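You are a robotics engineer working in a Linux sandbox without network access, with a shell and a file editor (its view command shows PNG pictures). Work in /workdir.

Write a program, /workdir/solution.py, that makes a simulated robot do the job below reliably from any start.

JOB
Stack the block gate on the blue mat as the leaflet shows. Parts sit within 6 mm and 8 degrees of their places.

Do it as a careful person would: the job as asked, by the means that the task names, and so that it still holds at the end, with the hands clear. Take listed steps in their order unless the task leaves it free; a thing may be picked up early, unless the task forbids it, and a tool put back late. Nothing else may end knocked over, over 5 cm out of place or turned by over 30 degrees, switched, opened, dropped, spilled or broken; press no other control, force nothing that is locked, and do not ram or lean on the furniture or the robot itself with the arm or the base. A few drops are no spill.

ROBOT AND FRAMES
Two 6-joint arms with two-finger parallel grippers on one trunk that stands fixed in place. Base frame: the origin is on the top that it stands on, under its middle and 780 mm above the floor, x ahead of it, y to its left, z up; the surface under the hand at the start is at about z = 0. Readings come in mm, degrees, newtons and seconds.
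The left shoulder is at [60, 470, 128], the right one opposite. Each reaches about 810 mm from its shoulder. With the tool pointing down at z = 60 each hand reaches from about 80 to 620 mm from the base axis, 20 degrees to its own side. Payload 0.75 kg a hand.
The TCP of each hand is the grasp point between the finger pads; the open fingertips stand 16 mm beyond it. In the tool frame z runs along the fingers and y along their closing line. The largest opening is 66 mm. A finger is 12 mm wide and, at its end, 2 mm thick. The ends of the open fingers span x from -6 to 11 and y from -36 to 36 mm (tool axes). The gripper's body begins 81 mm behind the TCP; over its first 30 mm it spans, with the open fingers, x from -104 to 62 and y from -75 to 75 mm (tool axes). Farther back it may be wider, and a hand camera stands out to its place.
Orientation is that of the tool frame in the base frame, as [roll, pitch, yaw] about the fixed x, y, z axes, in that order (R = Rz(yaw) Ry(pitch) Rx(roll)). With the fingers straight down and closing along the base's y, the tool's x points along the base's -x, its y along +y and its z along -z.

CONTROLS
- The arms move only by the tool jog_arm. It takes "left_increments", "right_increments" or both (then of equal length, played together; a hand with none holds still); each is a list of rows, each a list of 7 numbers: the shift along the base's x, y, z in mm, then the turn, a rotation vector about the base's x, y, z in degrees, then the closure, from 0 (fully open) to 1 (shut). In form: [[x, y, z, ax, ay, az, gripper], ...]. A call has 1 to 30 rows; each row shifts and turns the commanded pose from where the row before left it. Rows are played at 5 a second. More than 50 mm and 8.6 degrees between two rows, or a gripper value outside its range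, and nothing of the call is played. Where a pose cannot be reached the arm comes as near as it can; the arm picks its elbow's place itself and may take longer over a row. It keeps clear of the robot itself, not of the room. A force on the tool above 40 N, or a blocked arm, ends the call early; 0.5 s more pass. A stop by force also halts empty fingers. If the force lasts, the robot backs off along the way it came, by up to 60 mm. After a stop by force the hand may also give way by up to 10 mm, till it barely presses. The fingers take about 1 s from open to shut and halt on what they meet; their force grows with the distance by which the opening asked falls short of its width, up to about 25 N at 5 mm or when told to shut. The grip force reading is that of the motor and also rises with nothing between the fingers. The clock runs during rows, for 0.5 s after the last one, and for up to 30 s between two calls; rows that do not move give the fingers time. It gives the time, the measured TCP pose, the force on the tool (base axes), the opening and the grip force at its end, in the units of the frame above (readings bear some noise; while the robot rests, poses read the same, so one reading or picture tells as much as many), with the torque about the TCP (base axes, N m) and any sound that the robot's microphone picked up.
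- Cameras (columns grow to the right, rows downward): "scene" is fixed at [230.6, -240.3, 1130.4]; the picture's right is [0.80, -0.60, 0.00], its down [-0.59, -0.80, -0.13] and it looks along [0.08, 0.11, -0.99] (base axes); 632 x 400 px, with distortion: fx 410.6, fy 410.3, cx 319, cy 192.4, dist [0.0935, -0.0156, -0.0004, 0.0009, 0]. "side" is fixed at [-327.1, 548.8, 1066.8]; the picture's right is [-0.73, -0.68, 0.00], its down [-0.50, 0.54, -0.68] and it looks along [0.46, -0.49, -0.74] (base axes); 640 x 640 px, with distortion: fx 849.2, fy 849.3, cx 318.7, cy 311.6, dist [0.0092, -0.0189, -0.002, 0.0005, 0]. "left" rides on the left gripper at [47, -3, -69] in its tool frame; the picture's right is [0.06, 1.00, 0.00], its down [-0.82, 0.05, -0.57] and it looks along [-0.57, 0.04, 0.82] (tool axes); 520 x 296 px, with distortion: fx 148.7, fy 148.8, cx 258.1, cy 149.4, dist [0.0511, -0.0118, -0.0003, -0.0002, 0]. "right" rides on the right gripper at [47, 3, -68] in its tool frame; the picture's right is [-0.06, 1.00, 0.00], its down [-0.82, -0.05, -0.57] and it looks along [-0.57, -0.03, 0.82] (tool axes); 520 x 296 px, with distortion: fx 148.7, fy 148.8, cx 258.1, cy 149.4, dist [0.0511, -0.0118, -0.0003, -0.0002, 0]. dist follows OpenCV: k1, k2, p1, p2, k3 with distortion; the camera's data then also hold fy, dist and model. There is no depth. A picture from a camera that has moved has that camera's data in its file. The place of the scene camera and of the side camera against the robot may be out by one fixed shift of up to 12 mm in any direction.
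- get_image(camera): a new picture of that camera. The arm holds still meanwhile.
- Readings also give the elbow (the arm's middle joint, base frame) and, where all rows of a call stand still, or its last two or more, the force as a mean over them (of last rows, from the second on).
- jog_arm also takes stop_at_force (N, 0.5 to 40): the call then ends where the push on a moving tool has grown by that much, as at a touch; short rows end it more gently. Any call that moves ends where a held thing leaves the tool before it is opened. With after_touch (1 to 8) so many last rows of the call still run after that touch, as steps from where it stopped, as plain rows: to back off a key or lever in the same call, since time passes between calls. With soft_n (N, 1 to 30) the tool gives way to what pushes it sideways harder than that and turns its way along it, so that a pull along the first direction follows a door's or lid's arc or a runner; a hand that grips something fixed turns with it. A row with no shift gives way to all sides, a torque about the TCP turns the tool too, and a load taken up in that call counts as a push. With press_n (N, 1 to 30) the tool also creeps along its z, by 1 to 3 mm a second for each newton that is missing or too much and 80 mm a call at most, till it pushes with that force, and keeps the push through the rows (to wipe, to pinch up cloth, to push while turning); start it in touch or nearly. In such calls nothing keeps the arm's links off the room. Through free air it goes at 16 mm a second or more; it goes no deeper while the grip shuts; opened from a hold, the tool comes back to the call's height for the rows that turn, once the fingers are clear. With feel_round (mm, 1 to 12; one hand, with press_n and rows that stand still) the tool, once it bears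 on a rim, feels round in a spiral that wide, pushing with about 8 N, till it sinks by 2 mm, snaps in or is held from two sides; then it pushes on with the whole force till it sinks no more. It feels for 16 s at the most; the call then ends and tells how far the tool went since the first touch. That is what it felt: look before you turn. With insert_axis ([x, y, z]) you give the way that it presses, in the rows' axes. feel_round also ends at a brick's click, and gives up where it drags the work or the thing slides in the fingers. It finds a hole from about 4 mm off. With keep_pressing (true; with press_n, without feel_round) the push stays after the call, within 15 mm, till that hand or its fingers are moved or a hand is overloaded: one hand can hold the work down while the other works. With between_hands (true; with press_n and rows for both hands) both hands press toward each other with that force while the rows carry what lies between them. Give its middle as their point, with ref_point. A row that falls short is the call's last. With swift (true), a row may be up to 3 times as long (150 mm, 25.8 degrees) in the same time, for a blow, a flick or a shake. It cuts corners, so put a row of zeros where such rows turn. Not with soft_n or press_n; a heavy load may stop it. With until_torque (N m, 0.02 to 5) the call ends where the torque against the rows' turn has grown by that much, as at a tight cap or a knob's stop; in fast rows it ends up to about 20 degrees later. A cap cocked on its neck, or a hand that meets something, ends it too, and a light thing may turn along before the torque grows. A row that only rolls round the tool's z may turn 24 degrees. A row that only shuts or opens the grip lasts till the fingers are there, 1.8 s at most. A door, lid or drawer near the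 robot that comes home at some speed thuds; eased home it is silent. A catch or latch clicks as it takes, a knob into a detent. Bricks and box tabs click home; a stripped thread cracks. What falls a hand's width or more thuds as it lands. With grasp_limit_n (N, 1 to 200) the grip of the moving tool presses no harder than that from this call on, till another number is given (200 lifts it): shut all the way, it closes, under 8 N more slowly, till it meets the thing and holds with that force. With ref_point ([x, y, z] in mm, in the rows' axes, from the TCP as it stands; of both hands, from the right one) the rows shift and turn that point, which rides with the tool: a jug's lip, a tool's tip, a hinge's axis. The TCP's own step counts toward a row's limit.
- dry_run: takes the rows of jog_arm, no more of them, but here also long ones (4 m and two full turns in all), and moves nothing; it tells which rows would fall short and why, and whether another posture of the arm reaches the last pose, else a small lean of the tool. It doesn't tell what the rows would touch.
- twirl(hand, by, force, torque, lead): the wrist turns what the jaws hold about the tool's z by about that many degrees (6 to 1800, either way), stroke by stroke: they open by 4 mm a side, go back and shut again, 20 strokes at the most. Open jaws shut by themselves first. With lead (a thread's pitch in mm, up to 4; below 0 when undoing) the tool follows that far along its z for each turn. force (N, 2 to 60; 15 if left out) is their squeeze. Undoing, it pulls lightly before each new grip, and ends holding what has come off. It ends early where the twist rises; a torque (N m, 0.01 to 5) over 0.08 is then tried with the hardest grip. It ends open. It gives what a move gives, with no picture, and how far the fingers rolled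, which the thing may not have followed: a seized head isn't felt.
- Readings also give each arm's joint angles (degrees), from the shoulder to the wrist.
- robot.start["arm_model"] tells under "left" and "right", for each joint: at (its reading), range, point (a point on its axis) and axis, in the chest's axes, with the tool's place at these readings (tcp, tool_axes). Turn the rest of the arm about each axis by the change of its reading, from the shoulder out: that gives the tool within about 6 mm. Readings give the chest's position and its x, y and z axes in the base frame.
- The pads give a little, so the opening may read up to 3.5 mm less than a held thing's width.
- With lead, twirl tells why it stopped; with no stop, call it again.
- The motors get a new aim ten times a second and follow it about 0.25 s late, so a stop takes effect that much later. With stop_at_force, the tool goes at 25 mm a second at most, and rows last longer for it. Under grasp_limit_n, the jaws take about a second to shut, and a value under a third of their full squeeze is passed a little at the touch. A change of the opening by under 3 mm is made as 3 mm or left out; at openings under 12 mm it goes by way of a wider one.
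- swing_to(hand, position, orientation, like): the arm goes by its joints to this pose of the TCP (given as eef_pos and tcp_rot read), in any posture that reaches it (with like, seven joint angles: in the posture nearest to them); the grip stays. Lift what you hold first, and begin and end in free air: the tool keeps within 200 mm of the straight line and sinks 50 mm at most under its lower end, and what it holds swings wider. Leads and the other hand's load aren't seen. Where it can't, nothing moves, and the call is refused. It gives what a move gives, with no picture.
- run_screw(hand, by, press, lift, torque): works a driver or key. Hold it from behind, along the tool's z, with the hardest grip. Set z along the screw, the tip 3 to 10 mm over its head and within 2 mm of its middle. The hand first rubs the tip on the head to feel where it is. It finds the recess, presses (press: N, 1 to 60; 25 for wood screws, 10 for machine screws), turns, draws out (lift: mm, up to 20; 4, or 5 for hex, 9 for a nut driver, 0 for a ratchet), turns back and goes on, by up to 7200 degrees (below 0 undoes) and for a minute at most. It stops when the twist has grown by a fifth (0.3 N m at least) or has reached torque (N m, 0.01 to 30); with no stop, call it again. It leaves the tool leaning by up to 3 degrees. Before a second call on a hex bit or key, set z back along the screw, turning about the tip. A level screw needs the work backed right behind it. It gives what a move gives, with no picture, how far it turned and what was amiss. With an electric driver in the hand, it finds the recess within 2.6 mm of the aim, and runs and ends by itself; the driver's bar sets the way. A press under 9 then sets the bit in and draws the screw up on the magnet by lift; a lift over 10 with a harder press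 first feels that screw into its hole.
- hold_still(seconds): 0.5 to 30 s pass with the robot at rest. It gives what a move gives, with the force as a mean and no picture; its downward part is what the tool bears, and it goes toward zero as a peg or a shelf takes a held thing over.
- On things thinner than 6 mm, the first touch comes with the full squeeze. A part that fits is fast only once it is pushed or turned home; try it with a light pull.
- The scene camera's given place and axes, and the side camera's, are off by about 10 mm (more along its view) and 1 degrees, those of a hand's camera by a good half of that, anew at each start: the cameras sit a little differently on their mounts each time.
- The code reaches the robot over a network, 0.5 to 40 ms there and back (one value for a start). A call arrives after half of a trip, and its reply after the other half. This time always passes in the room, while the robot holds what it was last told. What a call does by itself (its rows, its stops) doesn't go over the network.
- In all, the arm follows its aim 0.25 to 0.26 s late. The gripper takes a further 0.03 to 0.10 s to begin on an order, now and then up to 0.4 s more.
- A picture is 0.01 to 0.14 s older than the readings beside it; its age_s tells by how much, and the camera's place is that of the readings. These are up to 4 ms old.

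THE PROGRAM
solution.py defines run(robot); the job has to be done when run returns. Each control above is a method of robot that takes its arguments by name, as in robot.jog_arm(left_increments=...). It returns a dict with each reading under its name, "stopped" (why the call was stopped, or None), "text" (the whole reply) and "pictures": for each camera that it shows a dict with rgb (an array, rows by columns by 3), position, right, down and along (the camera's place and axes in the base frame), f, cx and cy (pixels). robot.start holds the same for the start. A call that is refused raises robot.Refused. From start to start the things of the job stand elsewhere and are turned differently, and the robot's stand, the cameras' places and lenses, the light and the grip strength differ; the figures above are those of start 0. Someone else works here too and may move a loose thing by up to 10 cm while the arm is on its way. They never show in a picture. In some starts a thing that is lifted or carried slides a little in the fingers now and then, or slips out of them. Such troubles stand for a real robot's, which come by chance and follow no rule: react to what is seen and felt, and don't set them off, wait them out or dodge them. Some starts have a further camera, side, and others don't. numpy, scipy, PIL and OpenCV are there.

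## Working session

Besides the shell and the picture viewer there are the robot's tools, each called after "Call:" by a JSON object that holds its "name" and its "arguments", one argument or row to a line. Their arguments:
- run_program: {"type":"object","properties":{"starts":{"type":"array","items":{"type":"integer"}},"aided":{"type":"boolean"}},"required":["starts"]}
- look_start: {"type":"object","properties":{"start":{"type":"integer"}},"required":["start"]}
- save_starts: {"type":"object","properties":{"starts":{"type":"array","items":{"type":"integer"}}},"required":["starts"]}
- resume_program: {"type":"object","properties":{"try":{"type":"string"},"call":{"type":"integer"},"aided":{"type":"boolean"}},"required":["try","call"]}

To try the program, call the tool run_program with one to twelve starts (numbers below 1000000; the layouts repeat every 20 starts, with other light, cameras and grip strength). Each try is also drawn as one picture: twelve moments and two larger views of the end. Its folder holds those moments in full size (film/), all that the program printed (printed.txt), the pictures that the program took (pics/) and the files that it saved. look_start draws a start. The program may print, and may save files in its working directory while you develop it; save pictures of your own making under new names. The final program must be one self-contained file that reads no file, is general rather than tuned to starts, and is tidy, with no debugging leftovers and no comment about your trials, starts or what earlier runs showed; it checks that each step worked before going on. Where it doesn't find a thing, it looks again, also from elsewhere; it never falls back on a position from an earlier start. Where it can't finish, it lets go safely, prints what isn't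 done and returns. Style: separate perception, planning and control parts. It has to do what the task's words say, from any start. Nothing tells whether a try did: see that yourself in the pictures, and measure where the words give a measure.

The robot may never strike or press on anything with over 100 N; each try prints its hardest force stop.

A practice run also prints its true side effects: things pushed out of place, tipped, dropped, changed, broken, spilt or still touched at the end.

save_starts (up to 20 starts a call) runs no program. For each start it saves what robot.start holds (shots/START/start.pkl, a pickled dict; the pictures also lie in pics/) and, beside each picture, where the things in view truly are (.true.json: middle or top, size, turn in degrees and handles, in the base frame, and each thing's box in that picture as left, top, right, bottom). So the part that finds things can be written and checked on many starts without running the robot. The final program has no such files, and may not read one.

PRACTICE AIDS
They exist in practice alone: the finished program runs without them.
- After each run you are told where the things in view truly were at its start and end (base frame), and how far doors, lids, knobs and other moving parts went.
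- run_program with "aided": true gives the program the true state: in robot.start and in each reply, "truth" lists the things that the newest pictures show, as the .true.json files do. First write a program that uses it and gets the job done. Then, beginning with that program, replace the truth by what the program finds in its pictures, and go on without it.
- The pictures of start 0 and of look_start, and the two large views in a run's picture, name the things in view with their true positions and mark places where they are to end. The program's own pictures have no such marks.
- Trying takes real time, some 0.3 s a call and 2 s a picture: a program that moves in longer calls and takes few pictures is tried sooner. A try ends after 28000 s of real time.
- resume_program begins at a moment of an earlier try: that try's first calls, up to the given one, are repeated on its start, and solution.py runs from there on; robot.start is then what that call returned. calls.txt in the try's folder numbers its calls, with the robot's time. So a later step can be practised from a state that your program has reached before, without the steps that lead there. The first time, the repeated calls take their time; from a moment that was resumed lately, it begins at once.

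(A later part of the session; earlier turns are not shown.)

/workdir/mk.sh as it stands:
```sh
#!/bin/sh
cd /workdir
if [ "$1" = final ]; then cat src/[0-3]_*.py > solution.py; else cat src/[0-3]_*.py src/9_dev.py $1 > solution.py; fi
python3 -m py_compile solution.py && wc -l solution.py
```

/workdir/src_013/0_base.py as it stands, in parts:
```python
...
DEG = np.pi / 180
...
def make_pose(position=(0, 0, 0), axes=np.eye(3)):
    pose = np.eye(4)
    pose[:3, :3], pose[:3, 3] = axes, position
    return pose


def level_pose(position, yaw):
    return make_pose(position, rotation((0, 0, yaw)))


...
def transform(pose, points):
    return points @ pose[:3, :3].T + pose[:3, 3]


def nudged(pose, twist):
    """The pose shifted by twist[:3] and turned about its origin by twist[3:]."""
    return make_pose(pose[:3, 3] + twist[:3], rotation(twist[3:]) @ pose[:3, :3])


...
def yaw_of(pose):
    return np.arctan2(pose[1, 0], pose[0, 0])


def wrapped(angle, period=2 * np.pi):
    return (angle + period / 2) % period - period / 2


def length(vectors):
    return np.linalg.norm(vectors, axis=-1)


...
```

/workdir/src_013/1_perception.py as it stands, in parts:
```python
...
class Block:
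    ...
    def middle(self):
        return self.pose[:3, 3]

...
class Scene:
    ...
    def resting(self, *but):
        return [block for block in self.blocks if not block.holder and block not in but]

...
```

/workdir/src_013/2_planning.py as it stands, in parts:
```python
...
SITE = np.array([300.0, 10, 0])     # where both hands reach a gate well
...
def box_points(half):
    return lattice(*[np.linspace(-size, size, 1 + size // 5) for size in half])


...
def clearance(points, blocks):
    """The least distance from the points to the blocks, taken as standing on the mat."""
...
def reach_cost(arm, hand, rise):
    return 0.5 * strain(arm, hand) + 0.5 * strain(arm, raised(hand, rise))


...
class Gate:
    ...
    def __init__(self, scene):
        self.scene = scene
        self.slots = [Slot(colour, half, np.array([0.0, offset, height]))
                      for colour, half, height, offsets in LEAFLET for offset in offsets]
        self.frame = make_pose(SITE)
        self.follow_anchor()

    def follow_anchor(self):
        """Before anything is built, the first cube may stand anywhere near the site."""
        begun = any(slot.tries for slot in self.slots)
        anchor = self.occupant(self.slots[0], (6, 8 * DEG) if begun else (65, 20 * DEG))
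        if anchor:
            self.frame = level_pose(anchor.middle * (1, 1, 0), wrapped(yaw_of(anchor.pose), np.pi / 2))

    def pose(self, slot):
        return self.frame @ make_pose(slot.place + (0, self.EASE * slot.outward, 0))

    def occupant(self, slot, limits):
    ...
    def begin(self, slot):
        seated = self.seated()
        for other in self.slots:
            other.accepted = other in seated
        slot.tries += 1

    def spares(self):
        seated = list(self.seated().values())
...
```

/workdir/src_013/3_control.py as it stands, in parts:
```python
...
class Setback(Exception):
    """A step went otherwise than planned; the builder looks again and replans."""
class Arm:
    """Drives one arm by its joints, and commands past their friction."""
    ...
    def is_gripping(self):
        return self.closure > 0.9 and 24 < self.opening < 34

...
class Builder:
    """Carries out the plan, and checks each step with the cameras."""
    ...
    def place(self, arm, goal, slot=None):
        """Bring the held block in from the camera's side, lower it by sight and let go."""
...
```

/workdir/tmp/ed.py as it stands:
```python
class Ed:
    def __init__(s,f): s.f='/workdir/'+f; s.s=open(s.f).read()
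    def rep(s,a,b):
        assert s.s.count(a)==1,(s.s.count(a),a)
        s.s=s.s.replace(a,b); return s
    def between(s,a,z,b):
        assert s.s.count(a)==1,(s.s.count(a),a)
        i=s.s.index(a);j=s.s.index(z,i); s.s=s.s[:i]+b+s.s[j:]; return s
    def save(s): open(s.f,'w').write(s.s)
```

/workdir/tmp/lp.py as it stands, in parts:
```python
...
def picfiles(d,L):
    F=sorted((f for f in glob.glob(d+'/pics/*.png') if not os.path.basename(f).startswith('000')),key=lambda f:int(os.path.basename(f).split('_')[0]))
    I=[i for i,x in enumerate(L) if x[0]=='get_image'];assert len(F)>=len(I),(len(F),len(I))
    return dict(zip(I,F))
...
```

View /workdir/start0/pics/000_side.png

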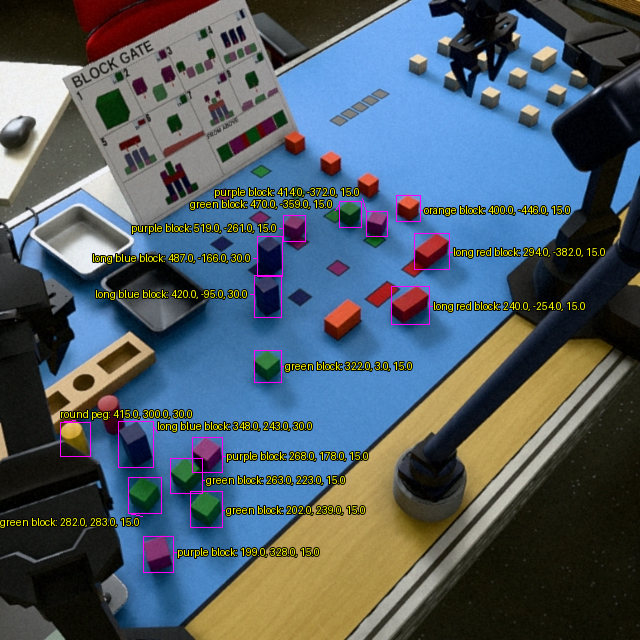

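View /workdir/tmp/leaf.png

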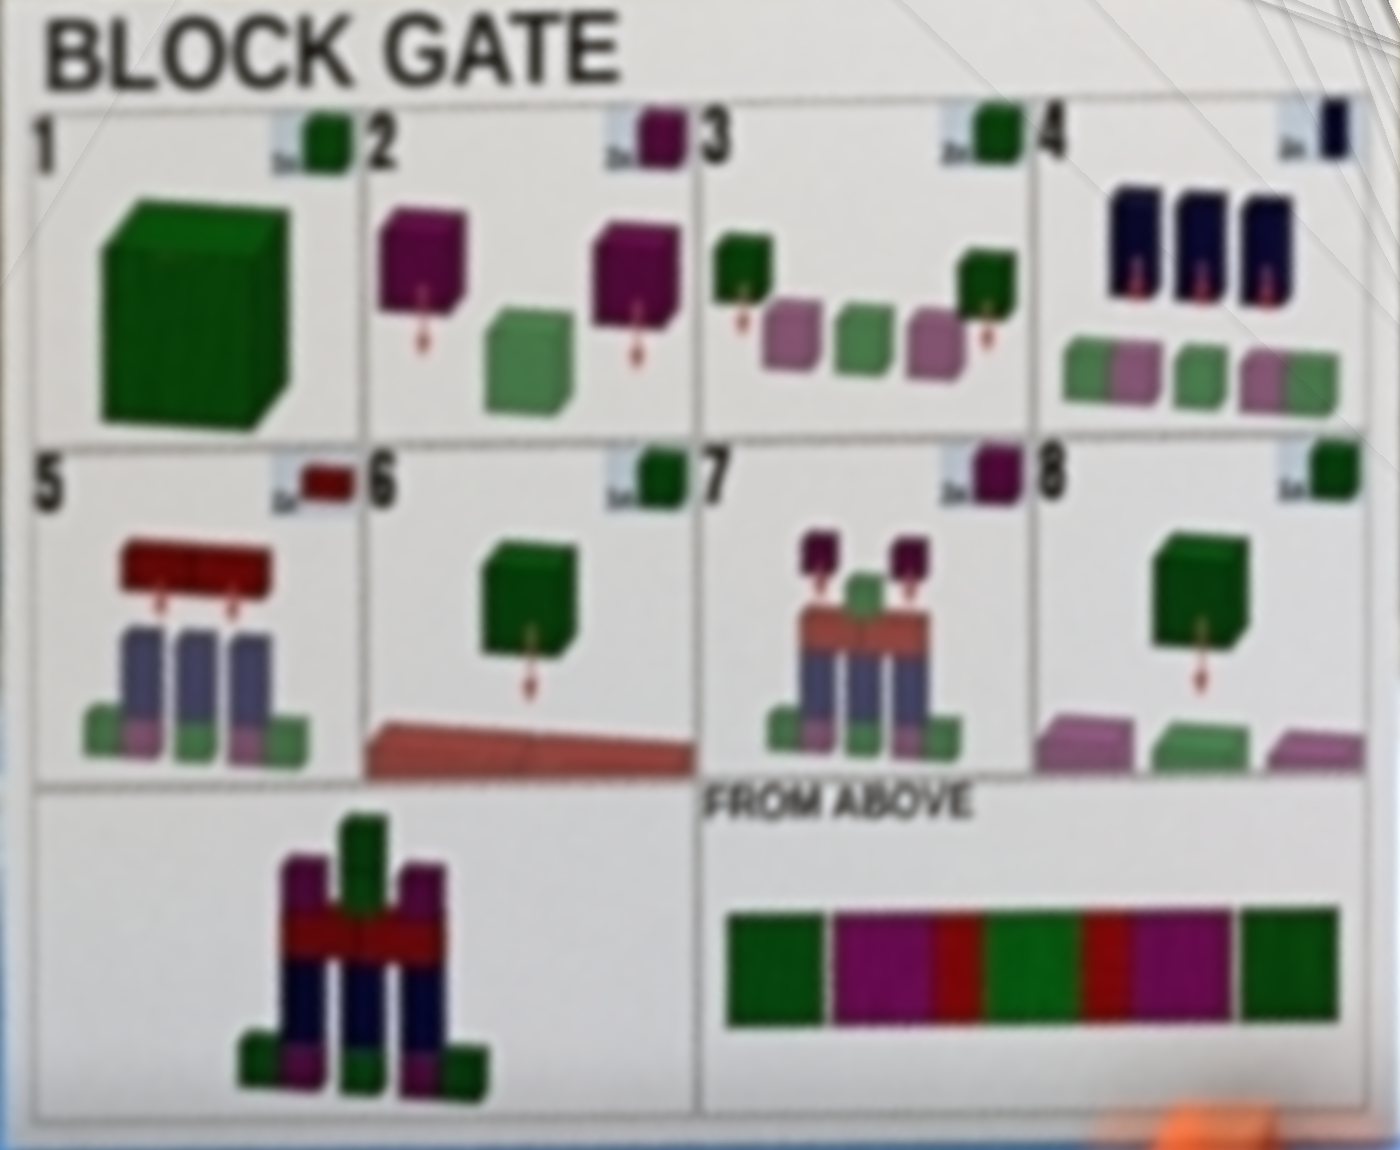

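View /workdir/tmp/leafs.png

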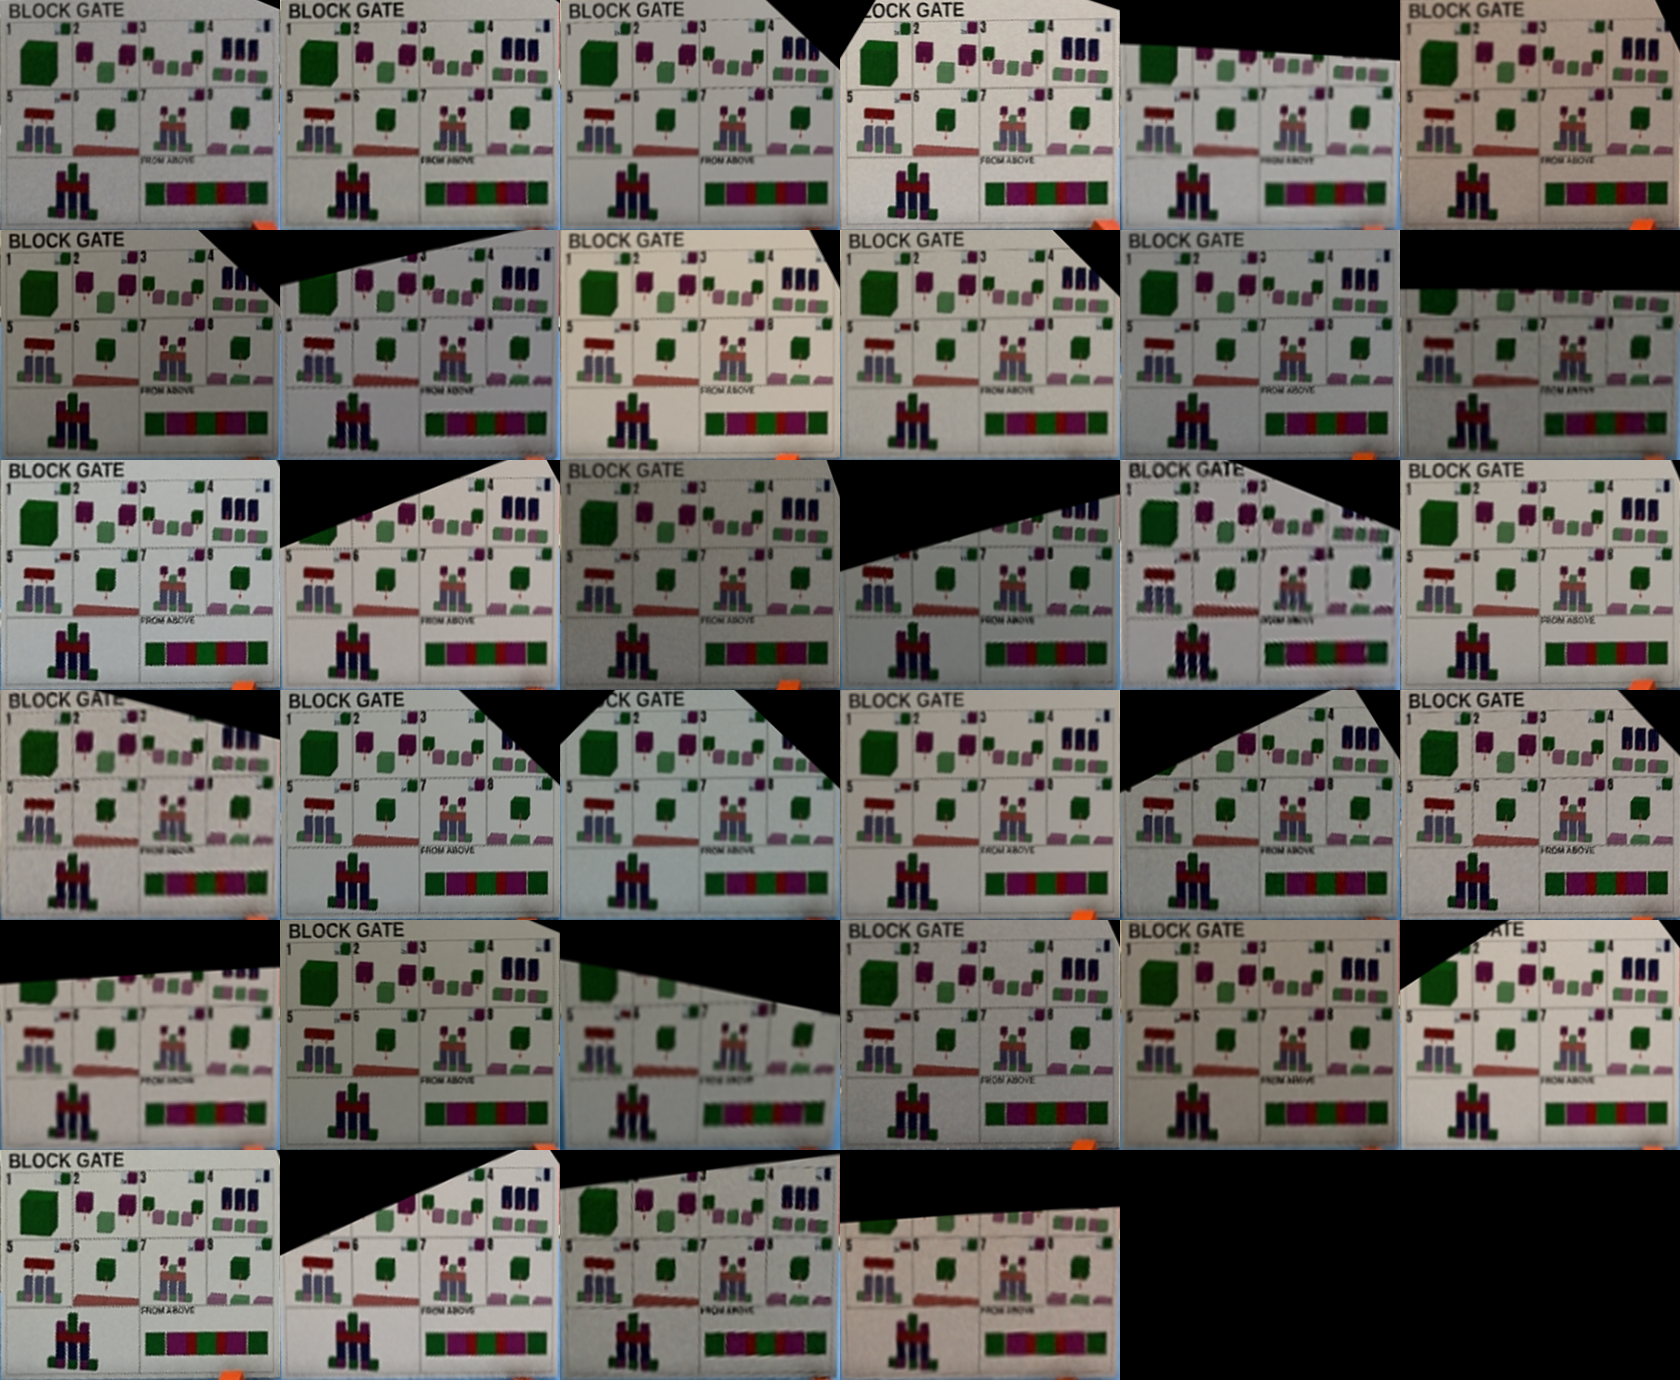

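```bash
cd /workdir; export OMP_NUM_THREADS=1 OPENBLAS_NUM_THREADS=1; python3 - <<'E'
import sys;sys.path.insert(0,'tmp')
from ed import Ed
Ed('src/2_planning.py').rep('''        self.frame = make_pose(SITE)
        self.follow_anchor()
''','''        self.frame = make_pose(SITE)
        self.leeway = (65, 20 * DEG)    # how far from the frame the first cube may stand
        self.follow_anchor()
''').rep('''        """Before anything is built, the first cube may stand anywhere near the site."""
        begun = any(slot.tries for slot in self.slots)
        anchor = self.occupant(self.slots[0], (6, 8 * DEG) if begun else (65, 20 * DEG))
        if anchor:
            self.frame = level_pose(anchor.middle * (1, 1, 0), wrapped(yaw_of(anchor.pose), np.pi / 2))
''','''        """Keep the frame on the first cube, unless that has been moved out of its place."""
        anchor = self.occupant(self.slots[0], self.leeway)
        if anchor:
            self.frame = level_pose(anchor.middle * (1, 1, 0), wrapped(yaw_of(anchor.pose), np.pi / 2))
            self.leeway = min(self.leeway, (20, 12 * DEG))
''').rep('''        slot.tries += 1
''','''        slot.tries += 1
        self.leeway = (6, 8 * DEG)
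''').save()
E
cat > tmp/inj.py <<'E'

# ---------------------------------------------------------------- fault injection (practice only)
_F = dict(n=0, slip=None)
_pick0 = Builder.pick
def _pick(s, m):
    if 'rng' not in _F:
        _F['rng'] = rng = np.random.default_rng(int(s.robot.start['pictures']['left']['rgb'].sum()))
        k = rng.permutation(np.arange(1, 15)); _F['slips'], _F['moves'] = set(k[:2]), set(k[2:4])
    rng = _F['rng']; _F['n'] += 1
    if _F['n'] in _F['moves']:
        for _ in range(200):
            a = rng.uniform(0, 6.28); p = nudged(m.block.pose, np.r_[rng.uniform(20, 100) * np.array([np.cos(a), np.sin(a)]), 0, 0, 0, rng.uniform(-.5, .5)])
            if clearance(transform(p, box_points(m.block.half)), s.scene.resting(m.block)) > 12 and reach_cost(m.arm, p @ m.grip, 75) < 60 and (p[1, 3] < -130 or 130 < p[1, 3] < 330 and p[0, 3] < 370):
                print('#move', len(_LOG), m.block.colour, m.block.middle.round(), (p - m.block.pose)[:2, 3].round()); m.block.pose = p; break
    _F['slip'] = None
    if _F['n'] in _F['slips']: _F['slip'] = rng.uniform(.03, .9)
    _F['gone'] = 0; _F['far'] = 150 + length(m.goal[:2, 3] - m.block.middle[:2]); _F['b'] = m.block
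    _pick0(s, m)
Builder.pick = _pick
_play0 = Arm._play
def _play(s, legs, **o):
    if _F['slip'] and s.is_gripping():
        rows = [r for l in legs for r in l]
        for i, r in enumerate(rows):
            _F['gone'] += length(np.array(r[:3]))
            if _F['gone'] > _F['slip'] * _F['far']:
                _F['slip'] = None; _play0(s, [rows[:i + 1]])
                print('#slip', len(_LOG), _F['b'].colour, (s.pose() @ _F['b'].pose)[:3, 3].round())
                _play0(s, [[[0, 0, 0, 0, 0, 0, .42]]]); _play0(s, [[[0, 0, 0, 0, 0, 0, 1.]] * 3]); s.aim = None
                raise Setback('left the tool')
    _play0(s, legs, **o)
Arm._play = _play
E
./mk.sh tmp/inj.py; timeout 300 python3 tmp/fake.py "" 6
```

```text
1812 solution.py
The gate is stacked.
6 sim 349 calls 306 pics 108 wall 23 err 1.4 
```

Call:
{"name": "run_program", "arguments": {
  "starts": [3009,3010,3011,3014,3016,3017],
  "aided": true
}}

```text
start 3009: the program ran to its end; ended at 467 s after 353 calls; force stops 0; side effects: none; picture: runs/014_start3009/film.png
truly, at the start (base frame, mm): green block middle [298.0, 31.0, 15.0], turned 175.0 degrees; purple block middle [494.0, -216.0, 15.0], turned -156.0 degrees; purple block middle [481.0, -301.0, 15.0], turned 146.0 degrees; green block middle [342.0, 203.0, 15.0], turned 153.0 degrees; green block middle [436.0, -368.0, 15.0], turned 168.0 degrees; long blue block middle [557.0, -246.0, 30.0], turned 180.0 degrees; long blue block middle [311.0, 296.0, 30.0], turned 180.0 degrees; long blue block middle [424.0, -167.0, 30.0], turned -139.0 degrees; long red block middle [349.0, -355.0, 15.0], turned 170.0 degrees; long red block middle [277.0, -316.0, 15.0], turned -165.0 degrees; green block middle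 [259.0, 255.0, 15.0], turned -180.0 degrees; purple block middle [260.0, 210.0, 15.0], turned -178.0 degrees; purple block middle [255.0, 317.0, 15.0], turned -174.0 degrees; green block middle [164.0, 223.0, 15.0], turned -176.0 degrees; orange block middle [400.0, -446.0, 15.0], turned -179.0 degrees; orange block middle [500.0, -446.0, 15.0], turned 179.0 degrees
truly, at the end (base frame, mm): green block middle [298.0, 31.0, 15.0], turned 175.0 degrees; purple block middle [294.0, -15.0, 135.0], turned -95.0 degrees; purple block middle [295.0, -16.0, 15.0], turned 175.0 degrees; green block middle [305.0, 109.0, 15.0], turned 85.0 degrees; green block middle [292.0, -48.0, 15.0], turned -95.0 degrees; long blue block middle [295.0, -15.0, 60.0], turned -95.0 degrees; long blue block middle [302.0, 76.0, 60.0], turned 85.0 degrees; long blue block middle [299.0, 30.0, 60.0], turned -95.0 degrees; long red block middle [302.0, 61.0, 105.0], turned 175.0 degrees; long red block middle [296.0, -1.0, 105.0], turned 175.0 degrees; green block middle [298.0, 31.0, 135.0], turned 175.0 degrees; purple block middle [303.0, 77.0, 15.0], turned 175.0 degrees; purple block middle [302.0, 77.0, 135.0], turned 176.0 degrees; green block middle [298.0, 30.0, 165.0], turned -94.0 degrees; block scale tare button middle [199.0, 415.0, 19.0], slid to -0.0 (shut 0.0, open 2.0); round peg middle [415.0, 300.0, 30.0], turned 180.0 degrees
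truly, parts that move: block scale tare button slides from 0 (shut) to 2 (open) mm: -0 at the start, -0 to -0 on the way, -0 at the end
#move 38 purple [262. 211.  15.] [-23. -39.]
Trying again: the block has been moved
#slip 207 red [ 282. -272.  101.]
Trying again: left the tool
#move 254 green [261. 255.  15.] [ 53. -27.]
Trying again: the block is not where it was
#slip 270 green [302.  72. 154.]
Trying again: left the tool
The gate is stacked.

start 3010: the program ran to its end; ended at 509 s after 397 calls; force stops 0; side effects: none; picture: runs/014_start3010/film.png
truly, at the start (base frame, mm): green block middle [333.0, 31.0, 15.0], turned -179.0 degrees; purple block middle [588.0, -345.0, 15.0], turned 178.0 degrees; purple block middle [497.0, -238.0, 15.0], turned 144.0 degrees; green block middle [330.0, 317.0, 15.0], turned -162.0 degrees; green block middle [485.0, -372.0, 15.0], turned -173.0 degrees; long blue block middle [599.0, -239.0, 30.0], turned 160.0 degrees; long blue block middle [356.0, 163.0, 30.0], turned -144.0 degrees; long blue block middle [398.0, -194.0, 30.0], turned -161.0 degrees; long red block middle [362.0, -333.0, 15.0], turned 155.0 degrees; long red block middle [244.0, -282.0, 15.0], turned -153.0 degrees; green block middle [271.0, 250.0, 15.0], turned -174.0 degrees; purple block middle [276.0, 206.0, 15.0], turned -172.0 degrees; purple block middle [163.0, 196.0, 15.0], turned -151.0 degrees; green block middle [200.0, 260.0, 15.0], turned -150.0 degrees; long orange block middle [301.0, -152.0, 15.0], turned -179.0 degrees; round peg middle [415.0, 300.0, 30.0], turned 180.0 degrees
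truly, at the end (base frame, mm): green block middle [333.0, 31.0, 15.0], turned -179.0 degrees; purple block middle [333.0, -17.0, 135.0], turned -90.0 degrees; purple block middle [334.0, -15.0, 15.0], turned -180.0 degrees; green block middle [332.0, 31.0, 165.0], turned 91.0 degrees; green block middle [334.0, -49.0, 15.0], turned -179.0 degrees; long blue block middle [334.0, -16.0, 60.0], turned -89.0 degrees; long blue block middle [332.0, 76.0, 60.0], turned -179.0 degrees; long blue block middle [333.0, 31.0, 60.0], turned -179.0 degrees; long red block middle [334.0, -1.0, 105.0], turned -179.0 degrees; long red block middle [332.0, 61.0, 105.0], turned 1.0 degrees; green block middle [332.0, 110.0, 15.0], turned -179.0 degrees; purple block middle [332.0, 77.0, 15.0], turned -179.0 degrees; purple block middle [332.0, 77.0, 135.0], turned 91.0 degrees; green block middle [333.0, 30.0, 135.0], turned -179.0 degrees; block scale tare button middle [199.0, 415.0, 19.0], slid to -0.0 (shut 0.0, open 2.0); round peg middle [415.0, 300.0, 30.0], turned 180.0 degrees
truly, parts that move: block scale tare button slides from 0 (shut) to 2 (open) mm: -0 at the start, -0 to -0 on the way, -0 at the end
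#move 38 purple [277. 206.  15.] [72.  6.]
Trying again: the block is not where it was
#move 96 green [272. 250.  15.] [  9. -82.]
Trying again: the block is not where it was
#slip 136 green [ 372. -191.   93.]
Trying again: left the tool
#slip 191 blue [331. 170. 102.]
Trying again: left the tool
The gate is stacked.

start 3011: the program ran to its end; ended at 487 s after 371 calls; force stops 0; side effects: none; picture: runs/014_start3011/film.png
truly, at the start (base frame, mm): green block middle [319.0, -5.0, 15.0], turned 175.0 degrees; purple block middle [495.0, -283.0, 15.0], turned -158.0 degrees; purple block middle [385.0, -343.0, 15.0], turned 179.0 degrees; green block middle [310.0, 317.0, 15.0], turned 176.0 degrees; green block middle [530.0, -368.0, 15.0], turned 162.0 degrees; long blue block middle [458.0, -108.0, 30.0], turned 178.0 degrees; long blue block middle [356.0, 226.0, 30.0], turned -161.0 degrees; long blue block middle [387.0, -118.0, 30.0], turned -142.0 degrees; long red block middle [264.0, -388.0, 15.0], turned -148.0 degrees; long red block middle [302.0, -267.0, 15.0], turned 169.0 degrees; green block middle [279.0, 219.0, 15.0], turned -180.0 degrees; purple block middle [280.0, 175.0, 15.0], turned -178.0 degrees; purple block middle [209.0, 194.0, 15.0], turned -163.0 degrees; green block middle [168.0, 273.0, 15.0], turned 157.0 degrees; block box lid middle [498.0, 450.0, 72.0], turned to -0.0 degrees (shut 0.0, open 104.0); long orange block middle [301.0, -152.0, 15.0], turned -179.0 degrees
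truly, at the end (base frame, mm): green block middle [319.0, -5.0, 15.0], turned 176.0 degrees; purple block middle [314.0, -52.0, 135.0], turned 175.0 degrees; purple block middle [315.0, -51.0, 15.0], turned 85.0 degrees; green block middle [325.0, 74.0, 15.0], turned 175.0 degrees; green block middle [312.0, -84.0, 15.0], turned -95.0 degrees; long blue block middle [315.0, -51.0, 60.0], turned 176.0 degrees; long blue block middle [322.0, 41.0, 60.0], turned 86.0 degrees; long blue block middle [319.0, -5.0, 60.0], turned -95.0 degrees; long red block middle [316.0, -38.0, 105.0], turned -4.0 degrees; long red block middle [321.0, 26.0, 105.0], turned 176.0 degrees; green block middle [318.0, -4.0, 135.0], turned 86.0 degrees; purple block middle [323.0, 41.0, 15.0], turned 176.0 degrees; purple block middle [322.0, 41.0, 135.0], turned 175.0 degrees; green block middle [318.0, -5.0, 165.0], turned 85.0 degrees; block scale tare button middle [199.0, 415.0, 19.0], slid to -0.0 (shut 0.0, open 2.0); round peg middle [415.0, 300.0, 30.0], turned 180.0 degrees
truly, parts that move: block box lid turns from 0 (shut) to 104 (open) degrees: -0 at the start, -0 to -0 on the way, -0 at the end; block scale tare button slides from 0 (shut) to 2 (open) mm: -0 at the start, -0 to -0 on the way, -0 at the end
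#slip 74 purple [ 309. -114.   63.]
Trying again: left the tool
#move 150 blue [357. 226.  30.] [-59.  49.]
Trying again: the block is not where it was
#slip 269 green [280. 220.  38.]
Trying again: left the tool
#move 301 purple [209. 194.  15.] [-43. -49.]
Trying again: the block is not where it was
The gate is stacked.

start 3014: the program ran to its end; ended at 462 s after 359 calls; force stops 0; side effects: none; picture: runs/014_start3014/film.png
truly, at the start (base frame, mm): green block middle [295.0, 4.0, 15.0], turned 176.0 degrees; purple block middle [370.0, -340.0, 15.0], turned 143.0 degrees; purple block middle [376.0, -208.0, 15.0], turned -149.0 degrees; green block middle [285.0, 291.0, 15.0], turned -170.0 degrees; green block middle [451.0, -366.0, 15.0], turned -144.0 degrees; long blue block middle [594.0, -241.0, 30.0], turned -170.0 degrees; long blue block middle [350.0, 279.0, 30.0], turned -164.0 degrees; long blue block middle [526.0, -161.0, 30.0], turned -174.0 degrees; long red block middle [329.0, -470.0, 15.0], turned -164.0 degrees; long red block middle [286.0, -331.0, 15.0], turned 169.0 degrees; green block middle [252.0, 227.0, 15.0], turned -179.0 degrees; purple block middle [254.0, 183.0, 15.0], turned -177.0 degrees; purple block middle [203.0, 330.0, 15.0], turned -155.0 degrees; green block middle [162.0, 164.0, 15.0], turned -150.0 degrees; orange block middle [400.0, -446.0, 15.0], turned -179.0 degrees; orange block middle [500.0, -446.0, 15.0], turned 179.0 degrees
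truly, at the end (base frame, mm): green block middle [295.0, 4.0, 15.0], turned 176.0 degrees; purple block middle [292.0, -43.0, 135.0], turned -94.0 degrees; purple block middle [292.0, -43.0, 15.0], turned -94.0 degrees; green block middle [295.0, 4.0, 135.0], turned 86.0 degrees; green block middle [290.0, -75.0, 15.0], turned -94.0 degrees; long blue block middle [293.0, -44.0, 60.0], turned -94.0 degrees; long blue block middle [298.0, 50.0, 60.0], turned 86.0 degrees; long blue block middle [295.0, 3.0, 60.0], turned -94.0 degrees; long red block middle [294.0, -29.0, 105.0], turned -4.0 degrees; long red block middle [297.0, 34.0, 105.0], turned 177.0 degrees; green block middle [300.0, 83.0, 15.0], turned 177.0 degrees; purple block middle [299.0, 50.0, 15.0], turned 176.0 degrees; purple block middle [298.0, 50.0, 135.0], turned 177.0 degrees; green block middle [295.0, 3.0, 165.0], turned -94.0 degrees; block scale tare button middle [199.0, 415.0, 19.0], slid to -0.0 (shut 0.0, open 2.0); round peg middle [415.0, 300.0, 30.0], turned 180.0 degrees
truly, parts that move: block scale tare button slides from 0 (shut) to 2 (open) mm: -0 at the start, -0 to -0 on the way, -0 at the end
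#move 82 green [250. 226.  15.] [-32. -61.]
Trying again: the block is not where it was
#slip 118 green [ 323. -211.   96.]
Trying again: left the tool
#move 167 blue [ 527. -158.   30.] [-29.  -2.]
Trying again: the block has been moved
#slip 271 green [297.  46. 151.]
Trying again: left the tool
The gate is stacked.

start 3016: the program ran to its end; ended at 484 s after 368 calls; force stops 0; side effects: none; picture: runs/014_start3016/film.png
truly, at the start (base frame, mm): green block middle [319.0, 4.0, 15.0], turned -179.0 degrees; purple block middle [576.0, -349.0, 15.0], turned 164.0 degrees; purple block middle [437.0, -334.0, 15.0], turned -176.0 degrees; green block middle [365.0, 269.0, 15.0], turned 176.0 degrees; green block middle [494.0, -386.0, 15.0], turned -144.0 degrees; long blue block middle [502.0, -167.0, 30.0], turned 167.0 degrees; long blue block middle [351.0, 206.0, 30.0], turned 162.0 degrees; long blue block middle [406.0, -136.0, 30.0], turned 173.0 degrees; long red block middle [364.0, -377.0, 15.0], turned -153.0 degrees; long red block middle [303.0, -239.0, 15.0], turned -175.0 degrees; green block middle [257.0, 223.0, 15.0], turned -174.0 degrees; purple block middle [263.0, 179.0, 15.0], turned -172.0 degrees; purple block middle [204.0, 324.0, 15.0], turned 174.0 degrees; green block middle [286.0, 272.0, 15.0], turned 171.0 degrees; round peg middle [415.0, 300.0, 30.0], turned 180.0 degrees; round peg middle [415.0, 235.0, 30.0], turned 180.0 degrees
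truly, at the end (base frame, mm): green block middle [319.0, 4.0, 15.0], turned -179.0 degrees; purple block middle [320.0, -43.0, 135.0], turned -89.0 degrees; purple block middle [320.0, -43.0, 15.0], turned -89.0 degrees; green block middle [319.0, 4.0, 135.0], turned 91.0 degrees; green block middle [321.0, -75.0, 15.0], turned 1.0 degrees; long blue block middle [320.0, -43.0, 60.0], turned -179.0 degrees; long blue block middle [318.0, 50.0, 60.0], turned 91.0 degrees; long blue block middle [319.0, 3.0, 60.0], turned -179.0 degrees; long red block middle [320.0, -29.0, 105.0], turned 1.0 degrees; long red block middle [319.0, 34.0, 105.0], turned -179.0 degrees; green block middle [317.0, 82.0, 15.0], turned -179.0 degrees; purple block middle [317.0, 50.0, 15.0], turned -179.0 degrees; purple block middle [319.0, 50.0, 135.0], turned -179.0 degrees; green block middle [319.0, 4.0, 165.0], turned -179.0 degrees; block scale tare button middle [199.0, 415.0, 19.0], slid to -0.0 (shut 0.0, open 2.0); round peg middle [415.0, 300.0, 30.0], turned 180.0 degrees
truly, parts that move: block scale tare button slides from 0 (shut) to 2 (open) mm: -0 at the start, -0 to -0 on the way, -0 at the end
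#move 83 green [256. 219.  15.] [ 13. -47.]
Trying again: the block is not where it was
#slip 140 blue [325. 160. 110.]
Trying again: left the tool
#move 192 blue [ 498. -170.   30.] [-51. -38.]
Trying again: the block is not where it was
#slip 207 blue [ 351. -140.  109.]
Trying again: left the tool
The gate is stacked.

start 3017: the program ran to its end; ended at 514 s after 394 calls; force stops 0; side effects: none; picture: runs/014_start3017/film.png
truly, at the start (base frame, mm): green block middle [321.0, 8.0, 15.0], turned 176.0 degrees; purple block middle [504.0, -241.0, 15.0], turned -156.0 degrees; purple block middle [481.0, -346.0, 15.0], turned 168.0 degrees; green block middle [340.0, 317.0, 15.0], turned -166.0 degrees; green block middle [534.0, -370.0, 15.0], turned -162.0 degrees; long blue block middle [468.0, -168.0, 30.0], turned -158.0 degrees; long blue block middle [339.0, 177.0, 30.0], turned -142.0 degrees; long blue block middle [371.0, -182.0, 30.0], turned -159.0 degrees; long red block middle [407.0, -338.0, 15.0], turned -173.0 degrees; long red block middle [325.0, -281.0, 15.0], turned -153.0 degrees; green block middle [278.0, 232.0, 15.0], turned -179.0 degrees; purple block middle [279.0, 187.0, 15.0], turned -177.0 degrees; purple block middle [270.0, 327.0, 15.0], turned -151.0 degrees; green block middle [177.0, 194.0, 15.0], turned 159.0 degrees; round peg middle [415.0, 300.0, 30.0], turned 180.0 degrees; round peg middle [415.0, 235.0, 30.0], turned 180.0 degrees
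truly, at the end (base frame, mm): green block middle [321.0, 9.0, 15.0], turned 176.0 degrees; purple block middle [319.0, -38.0, 135.0], turned -125.0 degrees; purple block middle [318.0, -38.0, 15.0], turned -94.0 degrees; green block middle [321.0, 8.0, 165.0], turned 86.0 degrees; green block middle [316.0, -72.0, 15.0], turned -94.0 degrees; long blue block middle [322.0, 8.0, 60.0], turned -93.0 degrees; long blue block middle [324.0, 54.0, 60.0], turned 177.0 degrees; long blue block middle [318.0, -39.0, 60.0], turned 176.0 degrees; long red block middle [319.0, -25.0, 105.0], turned 176.0 degrees; long red block middle [324.0, 39.0, 105.0], turned -4.0 degrees; green block middle [322.0, 7.0, 135.0], turned 176.0 degrees; purple block middle [324.0, 55.0, 135.0], turned 177.0 degrees; purple block middle [325.0, 54.0, 15.0], turned 177.0 degrees; green block middle [326.0, 87.0, 15.0], turned 86.0 degrees; block scale tare button middle [199.0, 415.0, 19.0], slid to -0.0 (shut 0.0, open 2.0); round peg middle [415.0, 300.0, 30.0], turned 180.0 degrees
truly, parts that move: block scale tare button slides from 0 (shut) to 2 (open) mm: -0 at the start, -0 to -0 on the way, -0 at the end
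#slip 70 purple [ 477. -220.   96.]
Trying again: left the tool
#move 76 purple [ 482. -342.   15.] [-3. 29.]
Trying again: the block has been moved
#slip 180 blue [ 348. -140.  108.]
Trying again: left the tool
#move 251 red [ 325. -279.   15.] [ 28. -30.]
Trying again: the block is not where it was
The gate is stacked.
```

```bash
cd /workdir; export OMP_NUM_THREADS=1 OPENBLAS_NUM_THREADS=1; cat > tmp/tr.py <<'E'
# true and believed pose of the block nearest to a point, per picture
import pickle,sys,numpy as np
np.set_printoptions(suppress=True,linewidth=200,precision=1)
L,E,T=pickle.load(open(sys.argv[1]+'/log.pkl','rb'));col=sys.argv[2];P=np.array(eval(sys.argv[3]));a,b=int(sys.argv[4]),int(sys.argv[5])
K={e[0]-1:e[2] for e in E if e[1]=='take_in'}
for i in range(a,min(b,len(L))):
    n,k,r=L[i];s=''
    tt=[t for t in r.get('truth',[]) if col in t['name']]
    if tt:t=min(tt,key=lambda t:np.linalg.norm(t['centre']-P));s='true %s %s'%(t['centre'],t['yaw'])
    if i in K:
        B=[(x,K[i]['hand']@x[2] if x[3] else x[2]) for x in K[i]['blocks'] if x[0]==col];x,W=min(B,key=lambda u:np.linalg.norm(u[1][:3,3]-P))
        s+=' | est %s %.1f held %s sight %s'%(W[:3,3],np.degrees(np.arctan2(W[1,0],W[0,0])),x[3],x[4])
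    side=k.get('camera') or ([x for x in k if 'incr' in x]+['left_'])[0].split('_')[0]
    print(i,n,side,r.get(side+'_eef_pos'),r.get(side+'_grip_width'),s)
E
python3 tmp/tr.py runs/014_start3017 purple "(319,-38,135)" 350 400
```

```text
350 jog_arm right [460.9, -248.3, 58.8] 51.9 true [324.0, 55.0, 135.0] 177.0
351 get_image right None None true [324.0, 55.0, 135.0] 177.0 | est [322.6  57.  135. ] -2.4 held False sight False
352 jog_arm right [460.6, -248.2, 22.6] 51.9 true [324.0, 55.0, 135.0] 177.0
353 jog_arm right [460.7, -248.5, 21.6] 28.9 true [324.0, 55.0, 135.0] 177.0
354 jog_arm right [460.8, -248.6, 63.5] 28.9 true [324.0, 55.0, 135.0] 177.0
355 get_image right None None true [324.0, 55.0, 135.0] 177.0 | est [322.6  57.  135. ] -2.4 held False sight False
356 jog_arm right [315.1, -127.4, 164.5] 28.9 true [324.0, 55.0, 135.0] 177.0
357 get_image right None None true [324.0, 55.0, 135.0] 177.0 | est [ 310.9 -125.8  159.5] -3.6 held True sight True
358 jog_arm right [320.0, -38.1, 157.3] 28.9 true [317.0, -39.0, 152.0] -85.0
359 get_image right None None true [317.0, -39.0, 152.0] -85.0 | est [315.9 -37.3 152.2] -3.4 held True sight True
360 jog_arm right [319.9, -37.5, 146.6] 28.9 true [317.0, -39.0, 141.0] -91.0
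361 get_image right None None true [317.0, -39.0, 141.0] -91.0 | est [315.7 -36.8 141.1] -3.5 held True sight True
362 jog_arm right [320.9, -37.0, 145.7] 28.9 true [318.0, -38.0, 141.0] -83.0
363 jog_arm right [321.9, -36.4, 140.4] 28.9 true [319.0, -38.0, 135.0] -87.0
364 jog_arm right [321.9, -36.9, 136.6] 51.9 true [319.0, -38.0, 135.0] -136.0
365 jog_arm right [323.9, -37.0, 186.5] 51.9 true [319.0, -38.0, 135.0] -136.0
366 get_image right None None true [319.0, -38.0, 135.0] -136.0 | est [317.8 -36.1 135. ] -3.6 held False sight True
367 jog_arm right [285.7, -344.1, 223.2] 51.9 true [319.0, -38.0, 135.0] -136.0
368 jog_arm left [338.4, 314.1, 100.8] 51.9 true [319.0, -38.0, 135.0] -136.0
369 dry_run left None None true [319.0, -38.0, 135.0] -136.0
370 get_image left None None true [319.0, -38.0, 135.0] -136.0 | est [317.8 -36.1 135. ] -3.6 held False sight False
371 jog_arm left [340.3, 316.4, 61.2] 51.9 true [319.0, -38.0, 135.0] -136.0
372 get_image left None None true [319.0, -38.0, 135.0] -136.0 | est [317.8 -36.1 135. ] -3.6 held False sight False
373 jog_arm left [340.1, 318.5, 24.6] 51.9 true [319.0, -38.0, 135.0] -136.0
374 jog_arm left [340.0, 319.1, 23.6] 28.9 true [319.0, -38.0, 135.0] -136.0
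375 jog_arm left [340.0, 318.2, 66.3] 28.9 true [319.0, -38.0, 135.0] -136.0
376 get_image left None None true [319.0, -38.0, 135.0] -136.0 | est [317.8 -36.1 135. ] -3.6 held False sight False
377 jog_arm left [323.5, 93.9, 199.0] 28.9 true [319.0, -38.0, 135.0] -136.0
378 get_image left None None true [319.0, -38.0, 135.0] -136.0 | est [317.8 -36.1 135. ] -3.5 held False sight True
379 jog_arm left [315.6, 4.4, 192.5] 28.9 true [319.0, -38.0, 135.0] -136.0
380 get_image left None None true [319.0, -38.0, 135.0] -136.0 | est [317.8 -36.1 135. ] -3.5 held False sight False
381 jog_arm left [316.1, 4.3, 191.9] 28.9 true [319.0, -38.0, 135.0] -136.0
382 jog_arm left [316.5, 5.6, 186.1] 28.9 true [319.0, -38.0, 135.0] -136.0
383 get_image left None None true [319.0, -38.0, 135.0] -136.0 | est [317.8 -36.1 135. ] -3.5 held False sight False
384 jog_arm left [317.9, 5.4, 180.5] 28.9 true [319.0, -38.0, 135.0] -136.0
385 jog_arm left [317.9, 4.3, 176.2] 28.9 true [319.0, -38.0, 135.0] -109.0
386 jog_arm left [317.8, 4.4, 173.4] 51.9 true [319.0, -38.0, 135.0] -125.0
387 jog_arm left [318.0, 5.2, 220.0] 51.9 true [319.0, -38.0, 135.0] -125.0
388 get_image left None None true [319.0, -38.0, 135.0] -125.0 | est [317.8 -36.2 135. ] -3.5 held False sight True
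389 jog_arm left [262.2, 57.5, 245.2] 65.7 true [319.0, -38.0, 135.0] -125.0
390 get_image left None None true [319.0, -38.0, 135.0] -125.0 | est [317.8 -36.2 135. ] -3.5 held False sight True
391 jog_arm left [280.2, 333.2, 225.8] 65.7 true [319.0, -38.0, 135.0] -125.0
392 jog_arm right [267.5, -34.1, 244.0] 65.7 true [319.0, -38.0, 135.0] -125.0
393 get_image right None None true [319.0, -38.0, 135.0] -125.0 | est [317.8 -36.3 135. ] -3.5 held False sight True
394 jog_arm right [286.3, -346.2, 225.3] 65.7 true [319.0, -38.0, 135.0] -125.0
```

```bash
cd /workdir; export OMP_NUM_THREADS=1 OPENBLAS_NUM_THREADS=1; python3 - <<'E'
import pickle,sys,cv2,numpy as np
sys.path.insert(0,'tmp');import lp
d='runs/014_start3017';L,E,T=pickle.load(open(d+'/log.pkl','rb'));PF=lp.picfiles(d,L)
ims=[cv2.resize(lp.rgb(PF[i])[:,:,::-1][0:230,130:390],None,fx=2,fy=2,interpolation=cv2.INTER_CUBIC) for i in(366,390,393)]
cv2.imwrite('tmp/a.png',np.hstack(ims))
print([t for t in L[393][2]['truth'] if 'purple' in t['name'] and t['centre'][2]>100])
E
```

```text
[{'name': 'purple block', 'centre': [319.0, -38.0, 135.0], 'size': [30.0, 30.0, 30.0], 'yaw': -125.0, 'tilt': 90, 'foot_top_z': [120.0, 150.0]}, {'name': 'purple block', 'centre': [324.0, 55.0, 135.0], 'size': [30.0, 30.0, 30.0], 'yaw': 177.0, 'tilt': 0, 'foot_top_z': [120.0, 150.0]}]
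```

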